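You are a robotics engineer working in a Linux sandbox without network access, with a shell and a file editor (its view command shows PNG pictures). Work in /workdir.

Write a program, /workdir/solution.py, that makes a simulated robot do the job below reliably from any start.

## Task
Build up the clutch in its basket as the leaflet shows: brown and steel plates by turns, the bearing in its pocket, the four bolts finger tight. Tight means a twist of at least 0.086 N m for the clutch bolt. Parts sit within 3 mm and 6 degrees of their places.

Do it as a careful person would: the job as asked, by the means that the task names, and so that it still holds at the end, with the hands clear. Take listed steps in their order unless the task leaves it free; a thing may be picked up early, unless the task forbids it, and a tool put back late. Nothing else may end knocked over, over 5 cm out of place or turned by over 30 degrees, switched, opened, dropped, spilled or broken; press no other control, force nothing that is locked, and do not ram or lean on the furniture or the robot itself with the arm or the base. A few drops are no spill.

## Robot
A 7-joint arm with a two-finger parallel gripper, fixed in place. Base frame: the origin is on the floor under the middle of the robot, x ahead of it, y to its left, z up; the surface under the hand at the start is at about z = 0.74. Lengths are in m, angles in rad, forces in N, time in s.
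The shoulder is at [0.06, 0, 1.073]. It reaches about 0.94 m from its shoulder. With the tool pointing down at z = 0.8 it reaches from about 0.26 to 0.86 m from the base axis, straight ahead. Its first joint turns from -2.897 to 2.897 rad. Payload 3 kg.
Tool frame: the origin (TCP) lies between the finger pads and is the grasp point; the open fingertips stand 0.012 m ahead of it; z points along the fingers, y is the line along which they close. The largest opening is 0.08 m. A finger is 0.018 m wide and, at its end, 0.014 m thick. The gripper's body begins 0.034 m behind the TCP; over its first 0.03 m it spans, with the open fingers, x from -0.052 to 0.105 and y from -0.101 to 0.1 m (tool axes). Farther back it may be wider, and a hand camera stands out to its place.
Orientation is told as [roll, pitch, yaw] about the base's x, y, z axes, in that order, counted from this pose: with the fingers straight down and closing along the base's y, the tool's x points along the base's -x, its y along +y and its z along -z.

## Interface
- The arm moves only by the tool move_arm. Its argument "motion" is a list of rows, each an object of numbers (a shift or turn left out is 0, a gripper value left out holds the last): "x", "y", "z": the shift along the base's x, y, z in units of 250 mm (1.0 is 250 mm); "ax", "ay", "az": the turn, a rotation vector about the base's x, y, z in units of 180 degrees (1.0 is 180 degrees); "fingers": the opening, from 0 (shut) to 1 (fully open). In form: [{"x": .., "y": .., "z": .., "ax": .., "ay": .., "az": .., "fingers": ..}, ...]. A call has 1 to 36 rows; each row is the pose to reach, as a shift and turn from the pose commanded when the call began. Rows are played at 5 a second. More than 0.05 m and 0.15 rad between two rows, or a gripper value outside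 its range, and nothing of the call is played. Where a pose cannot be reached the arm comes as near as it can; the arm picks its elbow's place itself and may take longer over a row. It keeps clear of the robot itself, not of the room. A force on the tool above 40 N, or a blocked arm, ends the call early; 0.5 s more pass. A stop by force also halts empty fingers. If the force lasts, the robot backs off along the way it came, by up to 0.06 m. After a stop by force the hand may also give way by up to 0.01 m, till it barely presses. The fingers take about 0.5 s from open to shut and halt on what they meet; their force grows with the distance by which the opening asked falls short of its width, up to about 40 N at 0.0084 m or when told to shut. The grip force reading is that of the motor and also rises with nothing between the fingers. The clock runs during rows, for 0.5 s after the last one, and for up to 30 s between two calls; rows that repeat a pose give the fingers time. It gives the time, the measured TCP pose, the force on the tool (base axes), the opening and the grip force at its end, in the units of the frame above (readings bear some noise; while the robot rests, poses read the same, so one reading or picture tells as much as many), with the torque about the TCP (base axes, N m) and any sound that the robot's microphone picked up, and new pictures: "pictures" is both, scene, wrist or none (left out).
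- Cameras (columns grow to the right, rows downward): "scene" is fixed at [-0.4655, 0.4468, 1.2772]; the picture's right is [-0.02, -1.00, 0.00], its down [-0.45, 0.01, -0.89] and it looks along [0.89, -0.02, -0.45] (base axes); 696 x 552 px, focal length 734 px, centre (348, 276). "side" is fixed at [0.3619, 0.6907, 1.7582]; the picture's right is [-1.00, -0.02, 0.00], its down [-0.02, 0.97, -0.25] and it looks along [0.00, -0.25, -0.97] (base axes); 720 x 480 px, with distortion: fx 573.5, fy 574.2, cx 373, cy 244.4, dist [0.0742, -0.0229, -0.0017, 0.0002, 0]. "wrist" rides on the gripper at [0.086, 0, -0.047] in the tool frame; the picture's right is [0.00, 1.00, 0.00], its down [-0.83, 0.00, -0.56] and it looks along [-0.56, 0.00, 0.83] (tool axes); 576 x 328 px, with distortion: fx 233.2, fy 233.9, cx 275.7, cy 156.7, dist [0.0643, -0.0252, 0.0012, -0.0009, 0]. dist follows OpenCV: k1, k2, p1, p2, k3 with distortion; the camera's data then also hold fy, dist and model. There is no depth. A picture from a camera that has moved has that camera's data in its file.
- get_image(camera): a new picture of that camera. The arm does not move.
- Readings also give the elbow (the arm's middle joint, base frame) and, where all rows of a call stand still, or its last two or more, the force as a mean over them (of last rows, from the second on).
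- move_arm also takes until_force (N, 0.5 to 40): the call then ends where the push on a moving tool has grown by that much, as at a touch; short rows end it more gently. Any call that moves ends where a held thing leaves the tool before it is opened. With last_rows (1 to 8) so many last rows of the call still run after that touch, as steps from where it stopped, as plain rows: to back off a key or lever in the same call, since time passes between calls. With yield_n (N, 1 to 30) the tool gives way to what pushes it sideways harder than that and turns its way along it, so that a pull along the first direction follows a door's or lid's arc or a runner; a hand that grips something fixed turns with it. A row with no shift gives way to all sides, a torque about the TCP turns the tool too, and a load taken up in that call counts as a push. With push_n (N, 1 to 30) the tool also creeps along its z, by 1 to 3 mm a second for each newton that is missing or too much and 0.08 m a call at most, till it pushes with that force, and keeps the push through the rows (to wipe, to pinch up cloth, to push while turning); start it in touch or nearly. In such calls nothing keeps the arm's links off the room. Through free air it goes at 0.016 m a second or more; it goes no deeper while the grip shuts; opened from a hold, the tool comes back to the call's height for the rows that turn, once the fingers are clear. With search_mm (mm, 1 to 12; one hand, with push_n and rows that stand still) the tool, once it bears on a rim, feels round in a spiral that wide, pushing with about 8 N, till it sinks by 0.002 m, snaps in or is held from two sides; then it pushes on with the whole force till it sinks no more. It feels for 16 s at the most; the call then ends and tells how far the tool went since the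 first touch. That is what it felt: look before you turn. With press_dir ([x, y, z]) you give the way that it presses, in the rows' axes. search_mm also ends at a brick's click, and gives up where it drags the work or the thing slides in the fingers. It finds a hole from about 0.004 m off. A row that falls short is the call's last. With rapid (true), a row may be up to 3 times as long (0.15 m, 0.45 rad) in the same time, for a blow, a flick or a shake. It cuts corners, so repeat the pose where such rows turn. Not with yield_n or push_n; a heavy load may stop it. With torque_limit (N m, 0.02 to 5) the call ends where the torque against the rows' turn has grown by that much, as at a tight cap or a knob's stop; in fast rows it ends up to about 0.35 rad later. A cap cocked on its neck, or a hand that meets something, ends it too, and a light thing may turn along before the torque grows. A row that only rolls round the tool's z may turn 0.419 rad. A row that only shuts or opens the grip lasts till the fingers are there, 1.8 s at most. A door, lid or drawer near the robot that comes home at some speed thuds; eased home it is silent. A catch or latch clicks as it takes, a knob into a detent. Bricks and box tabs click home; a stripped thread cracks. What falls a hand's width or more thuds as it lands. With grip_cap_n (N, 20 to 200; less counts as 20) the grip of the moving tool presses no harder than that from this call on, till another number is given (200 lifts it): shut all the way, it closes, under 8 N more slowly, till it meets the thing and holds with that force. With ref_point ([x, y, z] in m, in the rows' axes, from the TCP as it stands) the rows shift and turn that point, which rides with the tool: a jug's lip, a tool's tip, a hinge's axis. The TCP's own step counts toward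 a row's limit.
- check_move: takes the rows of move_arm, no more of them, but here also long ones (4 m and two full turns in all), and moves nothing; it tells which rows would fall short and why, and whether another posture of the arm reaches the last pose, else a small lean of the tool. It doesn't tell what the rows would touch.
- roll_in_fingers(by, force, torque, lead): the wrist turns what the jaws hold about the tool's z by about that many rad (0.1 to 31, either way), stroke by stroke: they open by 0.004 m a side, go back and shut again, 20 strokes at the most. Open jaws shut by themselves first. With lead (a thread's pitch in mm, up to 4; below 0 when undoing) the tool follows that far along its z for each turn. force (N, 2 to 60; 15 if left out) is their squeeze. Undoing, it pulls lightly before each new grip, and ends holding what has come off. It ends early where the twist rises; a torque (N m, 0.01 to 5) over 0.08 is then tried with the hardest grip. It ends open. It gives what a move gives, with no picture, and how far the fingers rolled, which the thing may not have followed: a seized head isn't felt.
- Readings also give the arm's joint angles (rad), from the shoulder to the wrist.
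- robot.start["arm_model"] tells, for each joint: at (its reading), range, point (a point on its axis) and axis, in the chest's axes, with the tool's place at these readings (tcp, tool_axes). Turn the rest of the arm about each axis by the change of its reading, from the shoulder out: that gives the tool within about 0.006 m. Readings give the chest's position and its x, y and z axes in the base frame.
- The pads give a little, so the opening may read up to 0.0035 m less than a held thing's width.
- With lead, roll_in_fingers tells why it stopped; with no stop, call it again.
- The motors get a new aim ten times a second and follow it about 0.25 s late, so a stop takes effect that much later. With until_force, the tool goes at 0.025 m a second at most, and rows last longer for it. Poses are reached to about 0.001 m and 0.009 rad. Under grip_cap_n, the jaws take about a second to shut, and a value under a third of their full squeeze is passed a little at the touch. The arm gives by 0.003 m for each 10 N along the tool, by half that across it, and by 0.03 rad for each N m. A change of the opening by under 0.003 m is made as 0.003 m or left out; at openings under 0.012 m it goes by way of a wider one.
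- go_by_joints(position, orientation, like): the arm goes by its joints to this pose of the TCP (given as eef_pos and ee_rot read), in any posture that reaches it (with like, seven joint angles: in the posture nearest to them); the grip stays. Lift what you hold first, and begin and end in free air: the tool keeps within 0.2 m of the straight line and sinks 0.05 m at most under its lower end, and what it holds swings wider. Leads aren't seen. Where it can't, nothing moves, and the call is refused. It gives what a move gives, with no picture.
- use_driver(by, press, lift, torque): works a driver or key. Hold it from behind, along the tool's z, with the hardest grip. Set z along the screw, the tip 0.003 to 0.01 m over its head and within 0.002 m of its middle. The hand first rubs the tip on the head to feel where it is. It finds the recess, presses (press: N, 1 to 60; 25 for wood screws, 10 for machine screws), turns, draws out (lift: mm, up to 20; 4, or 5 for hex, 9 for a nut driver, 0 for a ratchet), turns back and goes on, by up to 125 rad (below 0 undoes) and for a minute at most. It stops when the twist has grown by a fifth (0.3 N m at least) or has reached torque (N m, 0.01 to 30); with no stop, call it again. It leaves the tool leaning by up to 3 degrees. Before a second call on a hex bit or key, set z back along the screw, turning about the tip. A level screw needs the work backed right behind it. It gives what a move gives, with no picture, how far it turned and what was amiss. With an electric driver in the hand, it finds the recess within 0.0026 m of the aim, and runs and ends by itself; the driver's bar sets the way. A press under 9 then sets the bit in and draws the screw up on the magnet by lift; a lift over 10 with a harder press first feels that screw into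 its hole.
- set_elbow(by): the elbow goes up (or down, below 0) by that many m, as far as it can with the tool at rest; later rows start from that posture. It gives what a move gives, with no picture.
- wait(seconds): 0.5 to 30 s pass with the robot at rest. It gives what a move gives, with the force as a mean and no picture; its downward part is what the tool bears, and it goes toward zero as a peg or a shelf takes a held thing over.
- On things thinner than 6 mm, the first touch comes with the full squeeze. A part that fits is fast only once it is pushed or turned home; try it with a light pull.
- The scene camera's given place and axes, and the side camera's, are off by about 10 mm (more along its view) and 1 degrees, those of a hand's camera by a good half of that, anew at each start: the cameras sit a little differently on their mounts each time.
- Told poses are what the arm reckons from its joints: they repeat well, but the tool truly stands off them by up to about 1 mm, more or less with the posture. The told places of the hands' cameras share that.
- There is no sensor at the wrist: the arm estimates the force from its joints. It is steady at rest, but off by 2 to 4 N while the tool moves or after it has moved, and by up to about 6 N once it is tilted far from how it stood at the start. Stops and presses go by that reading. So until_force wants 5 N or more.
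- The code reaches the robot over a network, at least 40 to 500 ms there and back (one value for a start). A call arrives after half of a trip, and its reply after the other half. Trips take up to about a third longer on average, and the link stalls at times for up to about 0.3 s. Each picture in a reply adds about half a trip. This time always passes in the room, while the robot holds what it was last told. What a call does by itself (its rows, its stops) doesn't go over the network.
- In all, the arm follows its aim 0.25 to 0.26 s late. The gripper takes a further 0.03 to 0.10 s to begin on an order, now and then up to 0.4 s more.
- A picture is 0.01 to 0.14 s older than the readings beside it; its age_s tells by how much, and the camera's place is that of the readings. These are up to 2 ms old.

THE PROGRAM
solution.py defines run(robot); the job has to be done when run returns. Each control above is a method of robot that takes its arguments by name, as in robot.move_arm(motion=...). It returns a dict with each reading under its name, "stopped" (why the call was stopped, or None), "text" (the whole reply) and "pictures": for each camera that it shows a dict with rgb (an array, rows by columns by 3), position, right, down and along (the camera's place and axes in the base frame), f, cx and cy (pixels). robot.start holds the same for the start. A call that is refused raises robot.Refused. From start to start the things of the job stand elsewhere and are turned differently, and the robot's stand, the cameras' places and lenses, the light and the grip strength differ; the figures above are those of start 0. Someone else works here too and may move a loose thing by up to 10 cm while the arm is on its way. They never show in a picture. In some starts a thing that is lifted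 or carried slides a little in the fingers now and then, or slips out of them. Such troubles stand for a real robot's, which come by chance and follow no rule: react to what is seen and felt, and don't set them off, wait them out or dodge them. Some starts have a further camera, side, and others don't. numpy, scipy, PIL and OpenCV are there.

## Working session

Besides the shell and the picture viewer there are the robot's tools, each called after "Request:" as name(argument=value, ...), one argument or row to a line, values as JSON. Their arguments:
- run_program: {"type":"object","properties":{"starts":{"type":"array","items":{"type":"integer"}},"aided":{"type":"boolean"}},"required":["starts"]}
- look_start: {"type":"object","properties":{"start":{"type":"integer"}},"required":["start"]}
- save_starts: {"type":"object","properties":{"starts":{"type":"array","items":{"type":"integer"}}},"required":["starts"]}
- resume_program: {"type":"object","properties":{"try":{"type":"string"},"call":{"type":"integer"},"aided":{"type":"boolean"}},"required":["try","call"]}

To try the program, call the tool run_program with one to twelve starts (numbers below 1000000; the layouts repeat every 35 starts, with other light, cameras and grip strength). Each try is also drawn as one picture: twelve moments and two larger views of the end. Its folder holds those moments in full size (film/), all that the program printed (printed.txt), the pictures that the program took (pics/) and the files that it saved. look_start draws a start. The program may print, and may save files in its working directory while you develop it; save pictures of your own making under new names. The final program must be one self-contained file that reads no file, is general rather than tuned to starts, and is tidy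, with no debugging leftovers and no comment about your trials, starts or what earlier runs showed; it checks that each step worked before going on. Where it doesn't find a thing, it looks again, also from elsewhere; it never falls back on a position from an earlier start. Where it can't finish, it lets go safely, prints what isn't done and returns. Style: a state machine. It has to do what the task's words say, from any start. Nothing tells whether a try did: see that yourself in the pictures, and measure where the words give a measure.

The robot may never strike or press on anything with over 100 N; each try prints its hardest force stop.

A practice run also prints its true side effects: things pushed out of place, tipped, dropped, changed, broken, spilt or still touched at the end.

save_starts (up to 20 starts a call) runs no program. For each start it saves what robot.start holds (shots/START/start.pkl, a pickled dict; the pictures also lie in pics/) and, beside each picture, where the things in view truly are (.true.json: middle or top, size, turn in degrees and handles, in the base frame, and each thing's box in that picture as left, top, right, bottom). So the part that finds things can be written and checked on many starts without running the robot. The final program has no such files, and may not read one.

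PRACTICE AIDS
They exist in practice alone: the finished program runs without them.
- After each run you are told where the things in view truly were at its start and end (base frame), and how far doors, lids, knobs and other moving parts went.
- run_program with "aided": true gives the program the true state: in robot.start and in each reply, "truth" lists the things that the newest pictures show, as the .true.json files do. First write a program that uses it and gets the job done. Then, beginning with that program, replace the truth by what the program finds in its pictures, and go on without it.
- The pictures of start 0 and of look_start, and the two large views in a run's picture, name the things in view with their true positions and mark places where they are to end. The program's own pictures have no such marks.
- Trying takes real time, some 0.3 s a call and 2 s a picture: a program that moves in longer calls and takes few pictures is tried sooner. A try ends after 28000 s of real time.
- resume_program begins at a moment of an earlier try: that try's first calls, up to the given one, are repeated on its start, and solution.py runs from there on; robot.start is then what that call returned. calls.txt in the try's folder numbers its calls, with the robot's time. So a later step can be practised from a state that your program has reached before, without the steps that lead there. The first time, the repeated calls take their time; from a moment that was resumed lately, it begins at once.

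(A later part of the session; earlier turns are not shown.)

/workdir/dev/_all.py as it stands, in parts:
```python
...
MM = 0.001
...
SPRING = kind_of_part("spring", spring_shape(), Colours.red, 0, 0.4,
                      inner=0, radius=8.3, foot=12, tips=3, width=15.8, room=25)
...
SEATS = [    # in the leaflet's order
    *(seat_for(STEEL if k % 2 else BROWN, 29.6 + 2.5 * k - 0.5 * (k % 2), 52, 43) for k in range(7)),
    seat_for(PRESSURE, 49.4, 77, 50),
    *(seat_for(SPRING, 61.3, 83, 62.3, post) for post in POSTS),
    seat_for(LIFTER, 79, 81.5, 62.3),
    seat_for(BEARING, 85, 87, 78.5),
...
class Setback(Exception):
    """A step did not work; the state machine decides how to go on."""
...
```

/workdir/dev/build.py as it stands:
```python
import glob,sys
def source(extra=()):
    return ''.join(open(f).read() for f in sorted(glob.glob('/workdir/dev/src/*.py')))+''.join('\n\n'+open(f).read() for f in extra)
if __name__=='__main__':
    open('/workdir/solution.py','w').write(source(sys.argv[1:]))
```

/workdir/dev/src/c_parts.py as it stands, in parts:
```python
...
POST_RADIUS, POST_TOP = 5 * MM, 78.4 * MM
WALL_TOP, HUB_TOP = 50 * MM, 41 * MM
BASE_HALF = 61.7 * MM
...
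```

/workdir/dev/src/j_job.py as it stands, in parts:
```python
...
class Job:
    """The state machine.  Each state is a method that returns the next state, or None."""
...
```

```bash
cd /workdir/dev; cat src/e_kinds.py src/f_arm.py src/g_bench.py
```

```text
# ---------------------------------------------------------- kinds of parts

@dataclass(eq=False)
class Kind:
    """How a kind of part looks and how it is held.  Heights count from its shape's origin."""
    name: str
    shape: Shape
    colour: object     # of the ring that it shows from above
    symmetry: int      # how many of its turns are alike; 0 if it is round
    quality: float     # the least with which a fit counts as this part
    inner: float       # radii of that ring
    radius: float
    foot: float        # how far down it reaches
    tips: float        # the height of the fingertips that hold it
    width: float       # the opening at which they meet it
    room: float        # the opening with which they pass it

    @property
    def ring(self):
        """Whether it is held from inside."""
        return self.room < self.width

    @property
    def slender(self):
        """Whether it can lie on its side."""
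        return self.radius < 10 * MM

    @property
    def body_colour(self):
        """The colour that tells its outline from other edges, if it has such a one."""
        return self.colour if self.slender else None


def kind_of_part(*traits, **sizes):
    return Kind(*traits, **{name: size * MM for name, size in sizes.items()})


BROWN = kind_of_part("brown plate", brown_plate_shape(), Colours.brown, 8, 0.5,
                     inner=33.4, radius=45.8, foot=3, tips=-5.5, width=41.1, room=31)
STEEL = kind_of_part("steel plate", steel_plate_shape(), Colours.grey, 8, 0.56,
                     inner=33, radius=45, foot=2, tips=-5.5, width=34.6, room=26)
PRESSURE = kind_of_part("pressure plate", pressure_plate_shape(), Colours.grey, 4, 0.56,
                        inner=0, radius=45, foot=5, tips=6, width=23, room=34)
SPRING = kind_of_part("spring", spring_shape(), Colours.red, 0, 0.4,
                      inner=0, radius=8.3, foot=12, tips=3, width=15.8, room=25)
LIFTER = kind_of_part("lifter plate", lifter_shape(), Colours.gold, 4, 0.5,
                      inner=0, radius=33, foot=6, tips=-5, width=42.9, room=54)
BEARING = kind_of_part("bearing", bearing_shape(), Colours.grey, 0, 0.5,
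                       inner=0, radius=13, foot=10, tips=-4.5, width=24.7, room=34)
BOLT = kind_of_part("bolt", bolt_shape(), Colours.black, 0, 0.32,
                    inner=0, radius=7, foot=12.3, tips=6.5, width=11.5, room=22)


@dataclass(eq=False)
class Seat:
    """Where a part goes, in the basket's axes."""
    kind: Kind
    place: np.ndarray    # of its origin
    guided: float        # from this height down it is guided and may be let go
    floor: float         # the fingers have to stay above this

    @property
    def obstacles(self):
        return [*BASKET_FOOT, prism(0.052, -1, min(self.floor, WALL_TOP)),
                prism(0.035, -1, self.floor), *(prism(POST_RADIUS, -1, POST_TOP, p, 8) for p in POSTS)]


def seat_for(kind, height, guided, floor, post=ORIGIN):
    return Seat(kind, post + Z * height * MM, guided * MM, floor * MM)


SEATS = [    # in the leaflet's order
    *(seat_for(STEEL if k % 2 else BROWN, 29.6 + 2.5 * k - 0.5 * (k % 2), 52, 43) for k in range(7)),
    seat_for(PRESSURE, 49.4, 77, 50),
    *(seat_for(SPRING, 61.3, 83, 62.3, post) for post in POSTS),
    seat_for(LIFTER, 79, 81.5, 62.3),
    seat_for(BEARING, 85, 87, 78.5),
    *(seat_for(BOLT, 78.4, 87, 84.5, post) for post in POSTS[[0, 2, 1, 3]])]
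BORE = seat_for(BOLT, 85, 94.5, 89)      # the bearing's bore, in which a bolt is stood upright


# ------------------------------------------------------------------ moving

SHOULDER = np.array([0.06, 0.0, 1.073])
UPPER_ARM, FOREARM, FOREARM_SET, ARM_REACH = 0.327, 0.393, 12 * DEG, 0.712
WRIST_BEHIND, WRIST_ASIDE = 0.207, 0.088
TWIST_RANGE = -108 * DEG, 198 * DEG     # of the hand's yaw against the arm's heading
MAX_ROWS = 36
OPEN = 0.08
TOUCH = 8.0                             # N


class Setback(Exception):
    """A step did not work; the state machine decides how to go on."""


def box_points(*spans, gap=12 * MM):
    axes = [np.linspace(a, b, int(np.ceil(abs(b - a) / gap)) + 1) for a, b in spans]
    return np.array(list(itertools.product(*axes)))


HAND_BODY = np.vstack([
    box_points((-0.022, 0.022), (-0.102, 0.102), (-0.035, -0.035)),
    box_points((-0.03, 0.03), (-0.104, 0.104), (-0.07, -0.12), gap=0.03),
    box_points((-0.052, -0.052), (-0.02, 0.02), (-0.052, -0.09), gap=0.02),
    box_points((0.098, 0.098), (-0.017, 0.017), (-0.046, -0.046)),
    box_points((0.078, 0.115), (-0.017, 0.017), (-0.062, -0.085), gap=0.02),
    *(arc(0.055, Z * z, count=12)[:, 0] for z in (-0.13, -0.18, -0.23, -0.28))])


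def finger_points(opening):
    points = []
    for side in (-1, 1):
        sections = finger_sections(opening, side)
        shares = np.linspace(0, 1, 4)
        weights = np.array([np.kron([1 - u, u], [1 - v, v]) for u in shares for v in shares])
        for a, b in zip(sections, sections[1:]):
            points += [weights @ (a + share * (b - a)) for share in (0, 0.33, 0.67)]
    return np.vstack(points)


def bearing_of(point):
    """The heading of the arm when it reaches for a point."""
    return heading(point - SHOULDER)


def twist_of(pose):
    """The hand's yaw against the arm's heading, counted as the last joint has to turn it."""
    upright = swing(pose.axis, -Z) @ pose.R
    middle = np.mean(TWIST_RANGE)
    return wrap(heading(-upright[:, 0]) - bearing_of(pose.p) - middle) + middle


def within_reach(pose, spare=0.0):
    """Whether the arm can take a pose with its elbow up and its wrist bent the usual way."""
    flange = pose.p - WRIST_BEHIND * pose.axis - SHOULDER
    wrist = flange - WRIST_ASIDE * unit(flange - (flange @ pose.axis) * pose.axis)
    span = length(wrist)
    if not (0.2 < span < ARM_REACH - spare and TWIST_RANGE[0] < twist_of(pose) < TWIST_RANGE[1]):
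        return False
    dip = FOREARM_SET - np.arcsin(wrist[2] / span) \
        + np.arccos((FOREARM ** 2 + span ** 2 - UPPER_ARM ** 2) / (2 * FOREARM * span))
    _, sideways, up = pose.axis @ turn(Z * heading(wrist)) @ turn(Y * dip)
    return np.hypot(sideways, up) > 0.25 and -up > -0.3 * abs(sideways)


def route(start, goal):
    """Poses on the straight way to a goal, turning the way that the last joint allows."""
    twists = np.array([twist_of(start), twist_of(goal)])
    yaws = twists + np.unwrap([bearing_of(start.p), bearing_of(goal.p)])
    leans = np.array([turn_vector(swing(-Z, pose.axis)) for pose in (start, goal)])
    sweep = np.hypot(yaws[1] - yaws[0], length(leans[1] - leans[0]))
    count = int(np.ceil(max(sweep / 0.13, length(goal.p - start.p) / 0.025, 1)))
    blends = [np.array([1 - k / count, k / count]) for k in range(1, count + 1)]
    return [Pose(w @ [start.p, goal.p], turn(w @ leans) @ hand_turn(w @ yaws)) for w in blends]


def pieces(start, goal, step):
    """Poses on the straight way to a goal, `step` apart at most."""
    whole = goal.step_from(start)
    count = int(np.ceil(max(length(whole[:3]) / step, length(whole[3:]) / 0.13, 1) - 1e-6))
    return [start.nudged(whole * k / count) for k in range(1, count + 1)]


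def row_to(start, pose):
    step = pose.step_from(start) / np.repeat([0.25, np.pi], 3)
    return dict(zip(("x", "y", "z", "ax", "ay", "az"), map(float, step)))


class Arm:
    """The robot's controls in terms of poses.  `aim` is what was asked, `pose` what is read."""

    def __init__(self, robot):
        self.robot = robot
        self.note(robot.start)
        self.aim = self.pose
        camera = robot.start["pictures"]["wrist"]
        axes = Rotation.from_matrix(np.transpose([camera[k] for k in ("right", "down", "along")]))
        self.mount = self.pose.inverse() @ Pose(camera["position"], axes.as_matrix())

    def note(self, reply):
        self.reply = reply
        turned = Rotation.from_euler("xyz", reply["ee_rot"]).as_matrix()
        self.pose = Pose(reply["eef_pos"], turned @ hand_turn(0))
        self.force = np.array(reply["ft_force"])
        self.opening = reply["gripper_width"]
        return reply

    def call(self, control, **arguments):
        """Uses a control that leaves the arm where it sees fit."""
        self.note(getattr(self.robot, control)(**arguments))
        self.aim = self.pose
        return self.reply

    def can_follow(self, poses):
        sparse = poses[::-len(poses) // MAX_ROWS][::-1]
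        try:
            reply = self.robot.check_move(motion=[row_to(self.aim, pose) for pose in sparse])
        except self.robot.Refused:
            return False
        return "would fall short" not in reply

    def play(self, poses, opening=None, **options):
        """Plays poses as rows; tells why it stopped early, if it did."""
        while poses:
            turns = [length(pose.step_from(self.aim)[3:]) for pose in poses[:MAX_ROWS]]
            count = next((k for k, angle in enumerate(turns) if angle > 2.9), len(turns))
            rows = [row_to(self.aim, pose) for pose in poses[:count]]
            if opening is not None:
                rows = [dict(row, fingers=float(np.clip(opening / OPEN, 0, 1))) for row in rows]
            self.note(self.robot.move_arm(motion=rows, **options))
            self.aim, poses = poses[count - 1], poses[count:]
            if self.reply["stopped"]:
                self.aim = self.pose
                return self.reply["stopped"]
        return None

    def move(self, goal, step=0.04, rest=0, **options):
        return self.play(pieces(self.aim, goal, step) + [goal] * rest, **options)

    def set_fingers(self, opening, **options):
        return self.play([self.aim] * 2, opening, **options)

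    def settle_at(self, goal):
        """Gets as close to a pose as the motors' steps of 1 mm and half a degree allow."""
        grain = np.repeat([MM, 0.5 * DEG], 3)
        for _ in range(3):
            steps = goal.step_from(self.pose) / grain
            if np.abs(steps).max() < 0.62:
                break
            if self.move(self.aim.nudged(np.round(steps) * grain), rest=3):
                raise Setback(f"the hand met something: {self.reply['stopped']}")

    def view(self):
        picture = self.robot.get_image(camera="wrist")["pictures"]["wrist"]
        return View(picture, self.pose, self.opening, self.mount)


# --------------------------------------------------------------- the bench

BENCH_HALF = 0.3                   # of the area around the basket that holds the parts
CLUTTER = 27 * MM                  # no rack or loose part stands higher
BOLT_RACK_TOP = 15.5 * MM
CALIBRATION_VIEWS = [(0.2, 0, 0), (0.15, -90, 0), (0.15, 0, 0), (0.16, 0, -0.3),   # distance,
                     (0.15, 90, 0), (0.125, 90, 0.55), (0.15, 180, 0)]             # twist, lean


class Bench:
    """What is known of the work place.  Its axes are the basket's, x away from the robot."""

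    def __init__(self, basket):
        self.views = []
        self.front, self.back = -BENCH_HALF, 0.19
        self.place(basket)

    def place(self, basket):
        self.basket, self.height = basket, basket.p[2]
        self.bulk = [solid.placed(basket) for solid in BASKET_BULK]
        self.covers = [solid.placed(basket) for solid in BASKET.solids]

    def holds(self, points):
        x, y, _ = np.moveaxis(self.basket.inverse()(points), -1, 0)
        return (x > self.front + 0.006) & (x < self.back - 0.004) & (np.abs(y) < BENCH_HALF)

    def distance(self, points, solids=None):
        """How far points are from the basket and from the leaflet that leans at the back."""
        x, _, z = np.moveaxis(self.basket.inverse()(points), -1, 0)
        from_leaflet = (self.back - x) * np.cos(20 * DEG) + z * np.sin(20 * DEG)
        return np.min([from_leaflet] + [s.distance(points) for s in solids or self.bulk], axis=0)

    def clearance(self, points):
        """How far points are from everything that stands or may stand on the bench."""
        return np.minimum(self.distance(points), points[..., 2] - self.height - CLUTTER)

    def emptiness(self, points, views=None):
        """How surely points lie in free air: a picture shows bench or a low rack behind them."""
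        over_racks = points[..., 2] > self.height + BOLT_RACK_TOP + 1.5 * MM
        looks = [view.colours_at(points) for view in views or self.views]
        return np.max([seen * np.maximum(colours.green(), colours.wood() * over_racks)
                       for colours, seen in looks], axis=0)

    def find_ends(self):
        """Where the bare bench ends: at its edge in front and at the leaflet behind."""
        plan = Plan(self.basket, BENCH_HALF, 0.15, 2 * MM)
        x, bare = plan.local[:, 0, 0], self.emptiness(plan.points).mean(axis=1) > 0.25
        ends = ~bare & (np.abs(x) > 0.1)
        self.front, self.back = x[ends & (x < 0)].max(initial=x[0]), x[ends & (x > 0)].min(initial=x[-1])


class Pilot:
    """Takes the hand across the bench, clear of everything on it, and looks at things."""

    def __init__(self, arm, bench):
        self.arm, self.bench = arm, bench
        self.load = np.zeros((0, 3))     # points of what is held, in tool axes

    def bulk(self, opening):
        return np.vstack([HAND_BODY, finger_points(opening)[::3], self.load])

    def overfly(self, way, points):
        """Raises the poses of a way as far as they need; None if that is not enough."""
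        lifts = np.arange(0, 0.13, 0.008)
        heights = []
        for pose in way:
            clear = self.bench.clearance(pose(points) + lifts[:, None, None] * Z).min(axis=1) > 0.008
            if not clear.any():
                return None
            heights.append(pose.p[2] + lifts[clear.argmax()])
        rows = np.arange(len(way))
        fall = 0.015 * np.maximum(np.abs(rows - rows[:, None]) - 2, 0)
        heights = np.max(heights - fall, axis=1)
        return [Pose([*pose.p[:2], z], pose.R) for pose, z in zip(way, heights)]

    def path_to(self, goal, opening):
        """Up, across and down to a goal: straight, or else turning over the bench's middle."""
        start, points = self.arm.aim, self.bulk(max(opening, self.arm.opening))
        middle = self.bench.basket([-0.04, self.bench.basket.inverse()(goal.p)[1] / 2, 0.14])
        turning = [Pose(middle, turn(Z * (bearing_of(middle) - bearing_of(end.p)))
                        @ swing(end.axis, -Z) @ end.R) for end in (start, goal)]
        for stops in ([start, goal], [start, *turning, goal]):
            way = [start] + [pose for a, b in zip(stops, stops[1:]) for pose in route(a, b)]
            way = self.overfly(way, points)
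            if way is not None:
                stops = [start, *way, goal]
                path = [pose for a, b in zip(stops, stops[1:]) if length(b.step_from(a)) > 1e-6
                        for pose in pieces(a, b, 0.04)] or [goal]
                if self.arm.can_follow(path):
                    return path
        return None

    def travel(self, goal, opening=None):
        """Goes to a pose, with the fingers as given or unchanged; False if no way leads there."""
        path = self.path_to(goal, opening or 0)
        if path is None:
            return False
        if self.arm.play(path + [goal] * 3, opening):
            raise Setback(f"the arm was stopped on its way: {self.arm.reply['stopped']}")
        return True

    def lower(self, drop):
        """Goes straight down till it touches something; tells how far short it stopped."""
        goal = self.arm.aim.shifted(-Z * drop)
        self.arm.move(goal, 3 * MM, rest=2, until_force=TOUCH)
        return self.arm.pose.p[2] - goal.p[2]

    def rise(self, lift):
        if self.arm.move(self.arm.aim.shifted(Z * lift), 0.01, rest=1):
            raise Setback(f"the hand was stopped on its way up: {self.arm.reply['stopped']}")

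    def viewpoints(self, target, distance, others, steep):
        """Poses that show a target, the best first: near, and unlike the other views."""
        mount, now, points = self.arm.mount, self.arm.aim, self.bulk(OPEN)
        choices = []
        for twist, lean, far in itertools.product(np.arange(-90, 181, 45) * DEG, (0, 0.3, 0.55),
                                                  (1, 1.25, 1.5)):
            R = hand_turn(bearing_of(target) + twist, lean)
            pose = Pose(target - R @ mount(Z * distance * far), R)
            camera = pose @ mount
            if within_reach(pose, 0.005) and self.bench.clearance(pose(points)).min() > 0.01:
                likeness = [angle_between(camera.axis, unit(target - v.camera.p)) for v in others]
                hidden = any(s.hides(target[None], camera.p)[0] for s in self.bench.bulk
                             if s.distance(target) > 0)
                cost = (0.15 * abs(twist_of(pose) - twist_of(now)) + 2 * (far - 1) + 3 * hidden
                        + (1.5 * (0.55 - lean) if steep else 0.3 * lean)
                        + 2 * max(0.75 - min(likeness, default=1), 0))
                choices.append((cost, pose))
        return [pose for _, pose in sorted(choices, key=lambda choice: choice[0])]

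    def look(self, target, distance=0.14, others=(), steep=False):
        for pose in self.viewpoints(target, distance, others, steep)[:8]:
            if self.travel(pose, None if len(self.load) else OPEN):
                return self.snap()
        raise Setback("no viewpoint is within reach")

    def snap(self):
        view = self.arm.view()
        if not len(self.load):
            self.bench.views = self.bench.views[-11:] + [view]
        return view

    def survey(self):
        """Pictures of the whole bench."""
        stations = [(-0.13, 0.18), (-0.13, 0), (-0.13, -0.18), (0.08, -0.18), (0.1, 0), (0.08, 0.18)]
        views = [self.look(self.bench.basket([x, y, 0]), 0.23, steep=True) for x, y in stations]
        self.bench.views = list(views)
        self.bench.find_ends()
        return views


def spot_basket(arm, height):
    """Yields likely poses of the basket, from the first picture and then from other places."""
    view = View(arm.robot.start["pictures"]["wrist"], arm.pose, arm.opening, arm.mount)
    first = bearing_of(arm.pose.p)
    for offset, reach in itertools.product((0, 0.4, -0.4, 0.8, -0.8), (0.55, 0.68)):
        score, basket = find_basket(view, height)
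        if score > 0.15:
            quarters = np.round((bearing_of(basket.p) - basket.yaw) / (90 * DEG))
            yield basket.spun(quarters * 90 * DEG)
        place = [*SHOULDER[:2], height + 0.3] + reach * level(first + offset)
        goal = Pose(place, hand_turn(first + offset))
        arm.move(Pose([*arm.aim.p[:2], place[2]], arm.aim.R))
        arm.play(route(arm.aim, goal) + [goal] * 3)
        view = arm.view()


def measure_basket(arm, basket):
    """The basket's exact pose, which also calibrates the camera; None if it is not there."""
    told, views, fits = arm.mount, [], []
    for tried, (distance, twist, lean) in enumerate(CALIBRATION_VIEWS):
        if tried - len(views) > 2:
            arm.mount = told
            return None
        R = hand_turn(bearing_of(basket.p) + twist * DEG, lean)
        goal = Pose(basket(Z * 0.035) - R @ arm.mount(Z * distance), R)
        arm.play(route(arm.aim, goal) + [goal] * 3, OPEN)
        view = arm.view()
        depths, reach = ((-12, 0, 12), 36) if len(views) < 3 else ((0,), 12)
        guesses = [slide_onto_edges(view, BASKET, basket.shifted(view.camera.axis * depth * MM), reach)
                   for depth in depths]
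        fit = best_fit([view], BASKET, guesses, spread(6, 6, 1, 2), (7, 5, 3, 2, 1.5))
        if fit.quality > 0.35:
            views, fits = views + [view], fits + [fit]
            arm.mount, basket = solve_mount(views, fits, arm.mount, basket, told)
    return basket
```

```bash
cd /workdir/dev; cat src/h_find.py src/i_grasp.py
```

```text
# ----------------------------------------------------------- finding parts

RAIL_TOP, RAIL_INNER, RAIL_OUTER, RACK_FLOOR = 10 * MM, 23 * MM, 29 * MM, 3.5 * MM


def spot(bench, views, kind, around=None):
    """The places at which the views show the colour of a kind, the likeliest first."""
    centre, half = (bench.basket.p, BENCH_HALF) if around is None else (around, kind.radius + 0.04)
    scores = []
    for height in (7 * MM, 21 * MM) if kind is BOLT else (10 * MM,):
        plan = Plan(Pose([*centre[:2], bench.height + height], bench.basket.R), half, half, 1.5 * MM)
        radii = length(plan.grid(kind.radius + 0.012, kind.radius + 0.012))
        beyond = np.maximum(kind.inner - radii, radii - kind.radius)
        face, border = beyond <= 0, (beyond > 2 * MM) & (beyond < 10 * MM)
        total, weight = 0, 1e-3
        for view in views:
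            colours, seen = view.colours_at(plan.points)
            seen &= apart(plan.points, bench.basket.p) > 0.058
            likeness, ground = kind.colour(colours), np.maximum(colours.green(), colours.wood())
            trust = plan.means(1, seen, face) ** 4 * unit(view.camera.p - plan.points)[..., 2] ** 6
            total += trust * (plan.means(likeness, seen, face) - plan.means(likeness, seen, border)) \
                * plan.means(0.3 + 0.7 * ground, seen, border)
            weight += trust
        scores.append(total / weight * bench.holds(plan.points))
    score = np.max(scores, axis=0)
    peaks = score == ndimage.maximum_filter(score, int(1.2 * kind.radius / plan.cell) + 5)
    peaks &= (score > 0.12) & (apart(plan.points, bench.basket.p) > 0.063)
    return list(plan.points[peaks][np.argsort(-score[peaks])])


def on_its_side(place, towards, rise=0.0):
    """A slender part whose top points `towards` a heading and whose foot rises by an angle."""
    return Pose(place, turn(Z * towards) @ turn(Y * (np.pi / 2 + rise)))


def postures(kind, ground):
    """The poses in which a part may rest around a point of the bench, and their doubt."""
    headings = np.arange(12) * 30 * DEG
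    if kind is BOLT:
        lying = [on_its_side(ground + Z * 7.3 * MM - level(h) * 4.5 * MM, h, 10 * DEG)
                 for h in headings]
        return [(lying, spread(3, 1, 5, 15)),
                ([Pose(ground + Z * BOLT_RACK_TOP)], spread(3, 0.5, 1, 1))]
    if kind is SPRING:
        lying = [on_its_side(ground + Z * kind.radius, h) for h in headings[:6]]
        return [(lying, spread(3, 0.5, 1, 15)),
                ([Pose(ground + Z * kind.foot)], spread(3, 0.3, 0.3, 1))]
    yaws = np.arange(0, 2 * np.pi / kind.symmetry, 15 * DEG) if kind.symmetry else [0]
    flat = [flat_pose(ground + Z * (kind.foot + height), yaw)
            for yaw in yaws for height in (0, RAIL_TOP)]
    tilt = np.arctan(RAIL_TOP / (1.4 * kind.radius))
    tilted = [Pose(ground + Z * (kind.foot + 0.7 * RAIL_TOP), turn(level(h) * tilt) @ turn(Z * yaw))
              for yaw in yaws for h in headings[::2]]
    return [(flat, spread(3, 0.7, 0.4, 8)), (tilted, spread(3, 3, 5, 8))]


def measure(bench, views, kind, place):
    """The pose of the part that the views show near a place; None if there is none."""
    places = [p for p in spot(bench, views, kind, place) if apart(p, place) < 0.02]
    if not places:
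        return None
    options, best = dict(covers=bench.covers, colour=kind.body_colour), None
    for guesses, doubt in postures(kind, np.r_[places[0][:2], bench.height]):
        rough = best_fit(views, kind.shape, guesses, doubt, (7, 4, 2.5), **options)
        fit = fit_shape(views, kind.shape, rough.pose, doubt, (3, 2, 1.5), **options)
        if best is None or fit.quality > best.quality + 0.04:
            best = fit
    print(f"   measure {kind.name} q {best.quality:.2f} at {bench.basket.inverse()(best.pose.p) * 1e3} tilt {best.pose.tilt / DEG:.1f}")  #DEV
    return best.pose if best.quality > kind.quality else None


def sight(bench, views, kind):
    """The poses of the parts of a kind that pictures of the whole bench show."""
    poses = []
    for place in spot(bench, views, kind)[:7]:
        showing = [view for view in views if view.shows(view.project(place[None]))[0]]
        showing.sort(key=lambda view: length(view.camera.p - place))
        pose = measure(bench, showing[:2], kind, place) if showing else None
        if pose is not None and all(apart(pose.p, other.p) > kind.radius for other in poses):
            poses.append(pose)
    return poses


def find_rack(bench, views, part):
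    """The rails and the floor of the rack under a plate, as solids; none if it lies on none."""
    plan = Plan(flat_pose([*part.p[:2], bench.height + RAIL_TOP]), 0.12, 0.12, 1.5 * MM)
    points, evidence = part.inverse()(plan.points), 0
    for view in views:
        ray = part.inverse()(view.camera.p) - points
        behind_plate = np.abs(length(points - ray * points[..., 2:] / ray[..., 2:]) - 0.0395) < 0.0075
        colours, seen = view.colours_at(plan.points)
        bare = np.maximum(colours.green(), colours.black()) * (1 - colours.wood())
        evidence += (colours.wood() - colours.brown() - 2 * bare) * (seen & ~behind_plate) / len(views)
    patch, best = plan.grid(0.06, 0.06), (0.1, None)
    for yaw in np.arange(0, 180, 3) * DEG:
        along, across, _ = np.moveaxis(np.abs(patch @ turn(Z * yaw)), -1, 0)
        inside = ramp(along, 0.046, 0.044) * ramp(across - RAIL_OUTER, MM, -MM)
        score = plan.means(evidence, np.ones_like(evidence), inside)
        score *= (length(plan.local) < 0.075) & (np.abs(plan.local @ level(yaw + np.pi / 2)) < 0.06)
        if score.max() > best[0]:
            best = score.max(), flat_pose(plan.points.reshape(-1, 3)[score.argmax()] - Z * RAIL_TOP, yaw)
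    if best[1] is None:
        return []
    print(f"   rack {best[0]:.2f} at {bench.basket.inverse()(best[1].p) * 1e3} yaw {wrap(best[1].yaw - bench.basket.yaw, np.pi) / DEG:.0f}")  #DEV
    spans = [(-RAIL_OUTER, -RAIL_INNER, RAIL_TOP), (RAIL_INNER, RAIL_OUTER, RAIL_TOP),
             (-RAIL_OUTER, RAIL_OUTER, RACK_FLOOR)]
    return [block((-1, a, -1), (1, b, top)).placed(best[1]) for a, b, top in spans]


# ---------------------------------------------------------------- planning

LEANS = np.array([0, 10, -10, 20, -20, 30, 38, 45, 52]) * DEG
DETOUR = 3.0       # the cost of putting a part down and taking it anew


@dataclass
class Grasp:
    hold: Pose         # the part's pose in tool axes
    room: float        # the opening on the way in
    cost: float
    final: bool        # whether it is exact enough to set the part in


def pinch(point, yaw, lean, depth):
    """The hand whose pads meet at a point, with their lowest corner `depth` under it."""
    slant, side, R = max(abs(lean), 1e-3), 1 if lean >= 0 else -1, hand_turn(yaw, lean)
    near = -depth * np.tan(slant)
    far = min(depth / np.tan(slant), FINGER_WIDTH / np.cos(slant) + near)
    corner = point - depth * Z + side * level(yaw) * (near + far) / 2
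    return Pose(corner - R @ [-side * FINGER_WIDTH / 2, 0, FINGERTIP], R)


def upright_grasps(kind):
    """Grasps from above, on a part that stands or lies flat."""
    turns = 4 if kind is LIFTER else 16 if kind.ring else 24
    for k, lean, rise in itertools.product(range(turns), LEANS, (0, 1.5, 3)):
        yaw, aligned = 2 * np.pi * k / turns, k * kind.symmetry % turns == 0
        for short in (0,) if lean < 35 * DEG else (0, 5, 10, 15) if kind.ring else (0, 3):
            point = Z * (kind.tips + (rise + 4) * MM) + level(yaw) * short * MM
            cost = 2 * abs(lean) + 0.3 * rise ** 2 + 0.3 * short + 0.5 * (not aligned)
            final = not kind.ring or (aligned and lean == 0)
            yield Grasp(pinch(point, yaw, lean, 4 * MM).inverse(), kind.room, cost, final)


def lying_grasps(kind, part, ground):
    """Grasps on a slender part that lies on its side: to stand it up, or only to move it."""
    towards, points = heading(part.axis), part(kind.shape.points)
    thick = part(Z * (5 * MM if kind is BOLT else 0))
    for rise in (0, 2.5):
        depth = thick[2] - ground - (1.5 + rise) * MM
        for lean in (-12 * DEG, -20 * DEG):
            tool = pinch(part(Z * 7.5 * MM), towards + np.pi, lean, depth)
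            yield Grasp(tool.inverse() @ part, kind.room, abs(lean) + 0.4 * rise, True)
        for k, lean, shift in itertools.product(range(24), LEANS[:7], (0, 4, -4, 7, -7)):
            yaw = towards + k * 15 * DEG
            closing = level(yaw + np.pi / 2)
            extent = (points - thick) @ closing
            point = thick + closing * (extent.max() + extent.min()) / 2 + level(yaw) * shift * MM
            cost = abs(lean) + 0.4 * rise + 0.025 * shift ** 2 + abs(np.sin(k * 30 * DEG)) \
                + 0.5 * abs(np.sin(k * 15 * DEG))
            yield Grasp(pinch(point, yaw, lean, depth).inverse() @ part, np.ptp(extent) + 6 * MM,
                        cost, False)


def obstruction(bench, tool, opening, views, rack=None):
    """The cost of what may be in the way of the hand; infinite where something surely is."""
    body, fingers = tool(HAND_BODY), tool(finger_points(opening))
    if min(body[:, 2].min() - 0.01, fingers[:, 2].min() - 0.6 * MM) < bench.height \
            or min(bench.distance(body).min() - 3 * MM, bench.distance(fingers).min()) < 1.2 * MM:
        return np.inf
    body, fingers = (points[points[:, 2] < bench.height + CLUTTER] for points in (body, fingers))
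    doubt = np.sum(1 - bench.emptiness(body[None])) * 3 if len(body) else 0
    if len(fingers):
        unseen = 1 - bench.emptiness(fingers[None], views)[0]
        if rack is not None:
            gap = np.min([np.ones(len(fingers))] + [s.distance(fingers) for s in rack], axis=0)
            unseen *= np.clip(1 - gap / (1.5 * MM), 0, 3)
        doubt += np.sum(unseen)
    return 5 * doubt / (doubt + 4) + doubt / 20


def twist_cost(tool):
    """Prefers the middle of the last joint's range, and a level hand that comes from the right."""
    twist, lean = twist_of(tool), angle_between(tool.axis, -Z)
    if lean < 65 * DEG:
        return 0.1 * abs(twist - 45 * DEG) + 0.5 * (not within_reach(tool, 8 * MM))
    return abs(twist + 80 * DEG) if twist < -45 * DEG or lean < 82 * DEG else np.inf


def plan_release(bench, seats, hold, opening):
    """The cheapest way to set a held part in: cost, seat, and its pose when it is let go."""
    choices, points = [], np.vstack([HAND_BODY, finger_points(opening)])
    for rank, seat in enumerate(seats):
        turns = seat.kind.symmetry or 24
        for k in range(turns):
            part = bench.basket @ flat_pose(seat.place, 2 * np.pi * k / turns)
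            tool = part @ hold.inverse()
            threaded = seat.kind is BOLT and seat is not BORE
            if within_reach(tool) and not (threaded and angle_between(tool.axis, -Z) > 5 * DEG):
                choices.append((twist_cost(tool) + 0.5 * rank, seat, part, tool))
    best = np.inf, None, None
    for cost, seat, part, tool in sorted(choices, key=lambda choice: choice[0]):
        if cost >= best[0]:
            break
        solids = [solid.placed(bench.basket) for solid in seat.obstacles]
        for lift in np.arange(0, seat.guided - seat.place[2] - MM, MM):
            placed = tool(points) + Z * lift
            gap = min(bench.distance(placed, solids).min(), placed[:, 2].min() - bench.height - 0.022)
            if gap > MM:
                beside = min(solid.distance(placed).min() for solid in solids[-len(POSTS):])
                total = cost + 0.03 * lift / MM + 0.2 * max(3 - beside / MM, 0)
                if total < best[0]:
                    best = total, seat, part.shifted(Z * lift)
                break
    return best


def plan_grasp(bench, views, kind, part, seats, avoid):
    """The cheapest grasp on a part that is unlike those to avoid; None if there is none."""
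    if part.tilt < 45 * DEG:
        grasps = list(upright_grasps(kind))
    else:
        grasps = list(lying_grasps(kind, part, bench.height))
    choices = []
    for grasp in grasps:
        tool = part @ grasp.hold.inverse()
        if within_reach(tool):
            tried = sum(length(tool.step_from(other) / spread(10, 10, 15, 15)) < 1 for other in avoid)
            cost = grasp.cost + twist_cost(tool) + 1.5 * tried + DETOUR * (not grasp.final)
            choices.append((cost, grasp, tool))
    rack = find_rack(bench, views, part) if kind.ring else None
    least, best = np.inf, None
    for cost, grasp, tool in sorted(choices, key=lambda choice: choice[0]):
        if cost >= least:
            break
        openings = (grasp.room, kind.width) if kind.ring else (grasp.room,)
        if kind is not PRESSURE:
            cost += max(obstruction(bench, tool, opening, views, rack) for opening in openings)
        elif obstruction(bench, tool, grasp.room, views) == np.inf:
            continue
        if grasp.final and cost < least:
            fitting = plan_release(bench, seats, grasp.hold, max(openings))[0]
            grasp.final = fitting < np.inf
            cost += fitting if grasp.final else DETOUR
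        if cost < least:
            least, best = cost, grasp
    if best is not None:  #DEV
        tool = part @ best.hold.inverse()  #DEV
        print(f"   grasp cost {least:.2f} own {best.cost:.2f} final {best.final} twist {twist_of(tool) / DEG:.0f} lean {angle_between(tool.axis, -Z) / DEG:.0f} r {apart(tool.p, SHOULDER) * 1e3:.0f} yaw {wrap(heading(-tool.R[:, 0]) - bench.basket.yaw) / DEG:.0f} room {best.room * 1e3:.0f} obstruction {obstruction(bench, tool, best.room, views, rack):.2f} tips {(tool(finger_points(best.room))[:, 2].min() - bench.height) * 1e3:.1f}")  #DEV
    return best


def free_places(bench, radius):
    """Points of the bench with nothing around them, in easy reach; the best first."""
    plan = Plan(bench.basket.shifted(Z * 2 * MM), 0.2, 0.2, 4 * MM)
    bare = ndimage.median_filter(bench.emptiness(plan.points), 3) > 0.5
    room = ndimage.distance_transform_edt(np.pad(bare, 1))[1:-1, 1:-1] * plan.cell - radius
    score = np.minimum(room, 0.03) - np.maximum(apart(plan.points, SHOULDER) - 0.68, 0) \
        + 0.2 * np.minimum(length(plan.local), 0.14)
    peaks = (score == ndimage.maximum_filter(score, 7)) & (room > 0)
    return plan.points[peaks][np.argsort(-score[peaks])] - Z * 2 * MM


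def plan_put_down(bench, kind, part, grasp, rests):
    """A pose in which to put a part down so that it is easy to take; None if there is none.

    Where parts of its kind were taken from above, there is room for it too.
    """
    lying = part.tilt > 45 * DEG
    if lying:
        places = [Pose([*p[:2], part.p[2]], part.R) for p in free_places(bench, 0.02)[:4]]
    else:
        height = bench.height + kind.foot
        places = sorted(rests, key=lambda rest: rest.tilt) \
            + [flat_pose([*p[:2], height]) for p in free_places(bench, kind.radius + 0.008)[:4]]
    least, best = np.inf, None
    for rank, place in enumerate(places):
        for angle in np.arange(24 if lying else 8) * (15 if lying else 45) * DEG:
            pose = Pose(place.p, turn(Z * angle) @ place.R) if lying else place.spun(angle)
            tool = pose @ grasp.hold.inverse()
            again = pinch(pose.p, heading(pose.axis) + np.pi, -12 * DEG, 5 * MM) if lying else tool
            cost = rank + twist_cost(tool) + abs(twist_of(again) - 45 * DEG) * 0.5 * lying
            if cost < least and within_reach(tool, 8 * MM) and within_reach(again, 8 * MM) and all(
                    bench.distance(hand(HAND_BODY)).min() > 0.01 for hand in (tool, again)):
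                least, best = cost, pose
    return best
```

```bash
cd /workdir/dev; cat src/j_job.py
```

```text
# ----------------------------------------------------------------- the job

BENCH_HEIGHT = 0.74
HOVER = 92 * MM            # a part waits with its foot this high over the basket
SCREWING_TIPS = 86.3 * MM  # fingertips that turn a bolt just clear the bearing
MAX_SETBACKS = 6           # for one part


class Job:
    """The state machine.  Each state is a method that returns the next state, or None."""

    def __init__(self, robot):
        self.arm = Arm(robot)
        self.bench = self.pilot = None
        self.todo, self.loose = list(SEATS), []    # seats to fill, bolts to tighten
        self.overview, self.sightings = [], {}
        self.rests = {seat.kind: [] for seat in SEATS}
        self.part = self.views = self.grasp = self.seat = self.release = None
        self.setbacks, self.avoid = 0, []

    def run(self):
        state = self.find_basket
        while state is not None:
            print(f"{state.__name__} t {self.arm.reply['t']:.0f}")  #DEV
            try:
                state = state()
            except Setback as setback:
                print(f"Setback: {setback}")
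                state = self.recover

    @property
    def kind(self):
        return self.todo[0].kind

    @property
    def seats(self):
        """Where the next part may go."""
        if self.kind is SPRING:
            return sorted((s for s in self.todo if s.kind is SPRING), key=lambda s: -s.place[1])
        return [self.todo[0], BORE] if self.kind is BOLT else self.todo[:1]

    def height_of(self, pose):
        return pose.p[2] - self.bench.height

    # ---- finding

    def find_basket(self):
        for guess in spot_basket(self.arm, BENCH_HEIGHT):
            basket = measure_basket(self.arm, guess)
            if basket is not None:
                self.bench = Bench(basket)
                self.pilot = Pilot(self.arm, self.bench)
                return self.survey
        return self.give_up

    def survey(self):
        self.overview, self.sightings = self.pilot.survey(), {}
        return self.choose

    def choose(self):
        """Takes the nearest part of the kind that is next."""
        if not self.todo:
            return self.tighten
        if self.kind not in self.sightings:
            self.sightings[self.kind] = sorted(sight(self.bench, self.overview, self.kind),
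                                               key=lambda pose: apart(pose.p, SHOULDER))
        if not self.sightings[self.kind]:
            raise Setback(f"no {self.kind.name} is in sight")
        self.part = self.sightings[self.kind].pop(0)
        return self.examine

    def examine(self):
        """Measures the part from close by and plans how to take it."""
        self.views = [self.pilot.look(self.part.p, 0.15, steep=True)]
        self.views.append(self.pilot.look(self.part.p, others=self.views))
        self.part = measure(self.bench, self.views, self.kind, self.part.p)
        if self.part is None:
            raise Setback(f"the {self.kind.name} is not where it was")
        self.grasp = plan_grasp(self.bench, self.views, self.kind, self.part, self.seats, self.avoid)
        if self.grasp is None:
            raise Setback(f"the {self.kind.name} cannot be reached")
        return self.pick

    # ---- handling

    def pick(self):
        arm, kind, grasp = self.arm, self.kind, self.grasp
        tool = self.part @ grasp.hold.inverse()
        self.avoid.append(tool)
        lift = self.bench.height + CLUTTER + 5 * MM - tool(finger_points(grasp.room))[:, 2].min()
        lift = max(np.round(lift, 3), 0.012)
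        if not self.pilot.travel(tool.shifted(Z * lift), grasp.room):
            raise Setback(f"no way leads to the {kind.name}")
        fit = fit_shape([self.pilot.snap()], kind.shape, self.part, spread(0.7, 0.3, 0.3, 0.7),
                        (4, 2.5, 1.5), self.bench.covers, kind.body_colour)
        print(f"   hover q {fit.quality:.2f} n {fit.count} moved {fit.pose.step_from(self.part) * 1e3}")  #DEV
        if fit.quality < 0.6 * kind.quality:
            raise Setback(f"the {kind.name} has been moved")
        self.part = fit.pose
        arm.settle_at((self.part @ grasp.hold.inverse()).shifted(Z * lift))
        if self.pilot.lower(lift) > 4.5 * MM:
            raise Setback(f"the fingers do not get at the {kind.name}")
        self.close_on(arm.pose.inverse() @ self.part)
        self.pilot.rise(0.025)
        if not grasp.final:
            return self.put_down
        if self.part.tilt < 45 * DEG:
            self.rests[kind].append(self.part)
        return self.carry

    def close_on(self, hold):
        """Grips the part, which the fingers centre between them."""
        kind, exact = self.kind, self.grasp.final
        asked = kind.width + 8 * MM if kind.ring else 0
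        self.arm.set_fingers(asked)
        if abs(self.arm.opening - asked) < 2 * MM or exact and abs(self.arm.opening - kind.width) > 3.5 * MM:
            raise Setback(f"the fingers missed the {kind.name}")
        self.grasp.hold = Pose([hold.p[0], self.grasp.hold.p[1], hold.p[2]], hold.R)
        self.pilot.load = self.grasp.hold(np.r_[kind.shape.points[::5], [-Z * kind.foot]])

    def let_go(self):
        kind, width = self.kind, self.arm.opening
        self.arm.set_fingers(kind.room - 2 * MM if kind.ring else max(width + 7 * MM, 0.02))
        self.pilot.load = np.zeros((0, 3))
        self.pilot.rise(0.04)

    def put_down(self):
        """Moves the part to where it can be taken in the way that it has to go in."""
        place = plan_put_down(self.bench, self.kind, self.part, self.grasp, self.rests[self.kind])
        if place is None or not self.pilot.travel((place @ self.grasp.hold.inverse()).shifted(Z * 0.03)):
            raise Setback(f"there is no place to put the {self.kind.name} down")
        self.pilot.lower(0.027 if self.kind.ring else 0.03)
        self.let_go()
        self.part = place
        return self.examine

    def plan_release(self, seats):
        opening = self.arm.opening + (0 if self.kind.ring else 7 * MM)
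        _, self.seat, self.release = plan_release(self.bench, seats, self.grasp.hold, opening)
        if self.seat is None:
            raise Setback(f"the {self.kind.name} cannot be set in as it is held")
        print(f"   release at {self.bench.basket.inverse()(self.release.p) * 1e3}, twist {twist_of(self.release @ self.grasp.hold.inverse()) / DEG:.0f}")  #DEV

    def hovering(self):
        """The hand that holds the part right over its seat, and how far it is to go down."""
        drop = np.round(HOVER + self.kind.foot - self.height_of(self.release), 3)
        return self.release.shifted(Z * drop) @ self.grasp.hold.inverse(), drop

    def carry(self):
        self.plan_release(self.seats)
        if not self.pilot.travel(self.hovering()[0]):
            raise Setback("no way leads to the basket")
        return self.check_hold

    def check_hold(self):
        """Measures how the part sits in the fingers, in case it has slid."""
        kind, held = self.kind, self.arm.pose @ self.grasp.hold
        fit = fit_shape([self.pilot.snap()], kind.shape, held, spread(1.5, 1.5, 2, 2), colour=kind.body_colour)
        print(f"   in hand q {fit.quality:.2f} n {fit.count} moved {(self.arm.pose.inverse() @ fit.pose).step_from(self.grasp.hold) * 1e3}")  #DEV
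        if fit.quality > 0.7 * kind.quality and kind is not BOLT:
            self.grasp.hold = self.arm.pose.inverse() @ fit.pose
        return self.set_in

    def set_in(self):
        arm = self.arm
        hover, drop = self.hovering()
        arm.move(hover, rest=3)
        arm.settle_at(hover)
        print(f"   off by {arm.pose.step_from(hover) * 1e3}")  #DEV
        self.pilot.lower(drop)
        print(f"   part at {self.bench.basket.inverse()((arm.pose @ self.grasp.hold).p) * 1e3}")  #DEV
        if self.height_of(arm.pose @ self.grasp.hold) > self.seat.guided:
            arm.play([arm.aim] * 3, push_n=8, search_mm=3, press_dir=[0, 0, -1])
            arm.aim = arm.pose
            print(f"   searched, part at {self.bench.basket.inverse()((arm.pose @ self.grasp.hold).p) * 1e3}")  #DEV
        if self.height_of(arm.pose @ self.grasp.hold) > self.seat.guided:
            raise Setback(f"the {self.kind.name} does not go in")
        self.let_go()
        if self.seat is BORE:
            return self.centre_bolt
        return self.run_down if self.kind is BOLT else self.verify

    def seated_error(self, seat):
        """How far above its seat a part is seen; None if it is not seen there."""
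        kind, seated = seat.kind, self.bench.basket @ flat_pose(seat.place)
        view = self.pilot.look(seated.p, 0.13)
        guesses = [seated.shifted(Z * z * MM) for z in np.arange(-5, 16)]
        covers = self.bench.covers[3:] if kind.ring else ()
        fit = best_fit([view], kind.shape, guesses, spread(0.5, 0.5, 0.3, 0.5), (2, 1.5), covers,
                       Colours.red if kind is SPRING else None)
        print(f"   seated q {fit.quality:.2f} n {fit.count} off {fit.pose.step_from(seated) * 1e3}")  #DEV
        return fit.pose.p[2] - seated.p[2] if fit.quality > 0.7 * kind.quality else None

    def verify(self):
        error = self.seated_error(self.seat)
        if error is None or abs(error) > 1.5 * MM:
            raise Setback(f"the {self.kind.name} does not sit in its place")
        if self.kind is BOLT:
            self.loose.append(self.seat)
        self.todo.remove(self.seat)
        self.setbacks, self.avoid = 0, []
        return self.choose

    # ---- bolts

    def over_bolt(self, place, tips, twist):
        """The hand over a bolt in the basket, with its fingertips at a height."""
        point = self.bench.basket([*place[:2], tips + FINGERTIP])
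        return Pose(point, hand_turn(bearing_of(point) + twist))

    def centre_bolt(self):
        """Centres the bolt that stands in the bearing by two crossed grips, and lifts it."""
        arm, tips = self.arm, BEARING_TOP + BOLT.tips
        first, second = (self.over_bolt(BORE.place, tips, twist * DEG) for twist in (-45, 45))
        if not self.pilot.travel(first.shifted(Z * 0.012), BOLT.room):
            raise Setback("no way leads to the bolt in the bearing")
        arm.settle_at(first.shifted(Z * 0.012))
        if self.pilot.lower(0.012) > 2 * MM:
            raise Setback("the bolt does not stand in the bearing")
        arm.set_fingers(0)
        bolt = Pose([*arm.pose.p[:2], self.bench.height + BEARING_TOP], turn(Z * second.yaw))
        arm.set_fingers(BOLT.room)
        arm.move(Pose(arm.aim.p, second.R), rest=3)
        self.grasp = Grasp(second.inverse() @ Pose([*second.p[:2], bolt.p[2]], bolt.R), BOLT.room, 0, True)
        self.close_on(arm.pose.inverse() @ bolt)
        self.pilot.rise(0.02)
        return self.carry

    def run_down(self):
        """Turns the bolt in till it meets its seat."""
        arm, hand = self.arm, self.over_bolt(self.seat.place, SCREWING_TIPS, 45 * DEG)
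        arm.move(hand.shifted(Z * 0.015), rest=3)
        arm.settle_at(hand.shifted(Z * 0.015))
        self.pilot.lower(0.015)
        for _ in range(4):
            reply = arm.call("roll_in_fingers", by=14, force=15, torque=0.1)
            print("  ", {k: v for k, v in reply.items() if k in ("stopped", "t", "eef_pos", "fingers rolled", "strokes", "ft_force")})  #DEV
            if reply["stopped"]:
                break
        self.pilot.rise(0.03)
        return self.verify

    def tighten(self):
        """Turns the next bolt on till its head begins to prise the hardest grip open."""
        if not self.loose:
            return self.finish
        arm, seat = self.arm, self.loose[0]
        hand = self.over_bolt(seat.place, SCREWING_TIPS, 170 * DEG)
        if not self.pilot.travel(hand.shifted(Z * 0.015), 0.02):
            raise Setback("no way leads to the bolt")
        arm.settle_at(hand.shifted(Z * 0.015))
        self.pilot.lower(0.015)
        arm.set_fingers(0)
        least = arm.opening
        for _ in range(32):
            arm.move(arm.aim.spun(8 * DEG), rest=1)
            print(f"   tighten w {arm.opening * 1e3:.1f} torque {arm.reply['ft_torque'][2]}")  #DEV
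            least = min(least, arm.opening)
            if arm.opening > least + 0.7 * MM:
                self.loose.pop(0)
                break
        arm.set_fingers(0.02)
        self.pilot.rise(0.03)
        return self.tighten

    # ---- ends

    def recover(self):
        self.setbacks += 1
        if len(self.pilot.load) or self.setbacks > 2:
            return self.give_up
        self.pilot.rise(0.04)
        return self.survey

    def finish(self):
        self.pilot.rise(0.12)
        print("The clutch is built up.")

    def give_up(self):
        print("Not done:", ", ".join(seat.kind.name for seat in self.todo))


def run(robot):
    Job(robot).run()
```

```bash
cd /workdir; ls runs | tail -30; ls runs/020_start3; tail -5 runs/020_start3/calls.txt; tail -30 runs/020_start3/log.txt; grep -n BEARING_TOP dev/src/*; ls dev
```

```text
003_start0
004_start0
005_start1
005_start3
006_start0
007_start0
008_start0
009_start0
010_start0
011_start0
012_start0
013_start0
014_start0
015_start0
016_start0
017_start0
018_start12
018_start15
019_start1
019_start18
019_start24
019_start27
019_start3
019_start33
019_start4
019_start9
020_start3
calls.txt
film
film.png
log.pkl
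log.txt
pics
printed.txt
solution.py
392 651.7 s move_arm
393 651.9 s get_image
394 652.3 s check_move
395 655.2 s move_arm
396 655.4 s get_image
   [view 81]
   [t 624.4 n12 p [494.3 419.2 886. ] err [-3.9  3.  -2.9 -0.  -0.  -2. ] F [0.5, 1.7, -1.6] w 79.9 g 0  ]
   [view 82]
   [t 627.9 n11 p [369.7 558.5 885.8] err [-3.4  2.6 -3.1  3.9  0.9 -2. ] F [-0.9, 0.7, -1.5] w 79.9 g 0  ]
   [view 83]
   [t 631.4 n11 p [218.3 666.9 885.9] err [-3.2  2.5 -3.   8.7  2.8 -0.6] F [-1.3, 0.6, -1.8] w 79.9 g 0  ]
   [view 84]
choose t 631
Setback: no spring is in sight
recover t 631
   [t 633.9 n5 p [218.4 667.7 926.1] err [-3.1  3.3 -2.8  8.7  2.8  1.4] F [-1.6, 1.6, -2.1] w 79.9 g 0  ]
survey t 634
   [t 637.5 n13 p [ 62.9 513.2 886.4] err [-3.3  2.5 -2.5  7.3 -3.9  0. ] F [-1.1, 0.5, -0.5] w 79.9 g 0  ]
   [view 85]
   [t 641.0 n11 p [201.9 394.7 885.9] err [-3.4  3.2 -3.   8.  -1.6 -1.4] F [-1.5, 1.9, -1.4] w 79.9 g 0  ]
   [view 86]
   [t 644.5 n11 p [347.6 270.4 885.9] err [-3.8  2.6 -3.   1.8 -1.9  2.5] F [-0.6, 2.9, 0.0] w 79.9 g 0  ]
   [view 87]
   [t 648.2 n12 p [494.6 419.2 885.4] err [-3.6  3.  -3.5 -0.1 -0.8 -1.5] F [0.3, 1.6, 0.4] w 79.9 g 0  ]
   [view 88]
   [t 651.7 n11 p [369.5 558.5 886.1] err [-3.6  2.6 -2.8  7.8 -2.6  1.6] F [-1.0, 2.2, -1.8] w 79.9 g 0  ]
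   [view 89]
   [t 655.2 n11 p [218.1 667.4 885.9] err [-3.4  3.  -3.   8.2 -0.4 -2.1] F [-1.4, 1.5, 0.2] w 79.9 g 0  ]
   [view 90]
choose t 655
Setback: no spring is in sight
recover t 655
give_up t 655
Not done: spring, lifter plate, bearing, bolt, bolt, bolt, bolt
real time 557
dev/src/j_job.py:215:        arm, tips = self.arm, BEARING_TOP + BOLT.tips
dev/src/j_job.py:223:        bolt = Pose([*arm.pose.p[:2], self.bench.height + BEARING_TOP], turn(Z * second.yaw))
S.py
_all.py
ba0.py
build.py
col0.py
common.py
dimfit.py
dims1.py
dims2.py
dims3.py
last.sh
lg.sh
lib0.py
log.py
sheet.py
src
t1.py
t10.py
t11.py
t12.py
t13.py
t14.py
t2.py
t3.py
t4.py
t5.py
t6.py
t7.py
t8.py
t9.py
x1.py
x2.py
x3.py
x4.py
x5.py
x6.py
x7.py
x8.py
```

```bash
cd /workdir/dev; python3 - <<'E'
import re
def sub(f,a,b):
    s=open(f).read(); assert s.count(a)==1,(f,a,s.count(a)); open(f,'w').write(s.replace(a,b))
sub('src/c_parts.py','WALL_TOP, HUB_TOP = 50 * MM, 41 * MM','WALL_TOP, BEARING_TOP = 50 * MM, 85 * MM')
sub('src/g_bench.py','''            raise Setback(f"the arm was stopped on its way: {self.arm.reply['stopped']}")
        return True''','''            raise Setback(f"the arm was stopped on its way: {self.arm.reply['stopped']}")
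        self.arm.aim = self.arm.pose
        return True''')
sub('src/j_job.py','abs(error) > 1.5 * MM:','abs(error) > (4 if self.kind is SPRING else 1.5) * MM:')
E
grep -n HUB_TOP src/*
cat > resume.py <<'E'
_run = run
def run(robot):
    r = robot.wait(seconds=0.5)
    r['pictures'] = robot.get_image(camera='wrist')['pictures']
    class R:
        start = r
        def __getattr__(self, k): return getattr(robot, k)
    global SEATS
    _init = Job.__init__
    def init(self, robot):
        _init(self, robot); self.todo = self.todo[DONE:]
    Job.__init__ = init
    _run(R())
E
echo "DONE = 12" > done.py; python3 build.py log.py resume.py done.py; cat /workdir/runs/020_start3/calls.txt | sed -n 355,372p
```

```text
355 605.5 s move_arm
356 605.9 s check_move
357 607.6 s move_arm
358 607.8 s get_image
359 609.7 s move_arm
360 610.0 s check_move
361 613.7 s move_arm
362 613.9 s get_image
363 614.2 s check_move
364 617.2 s move_arm
365 617.4 s get_image
366 617.7 s check_move
367 620.6 s move_arm
368 620.9 s get_image
369 621.3 s check_move
370 624.4 s move_arm
371 624.6 s get_image
372 625.0 s check_move
```

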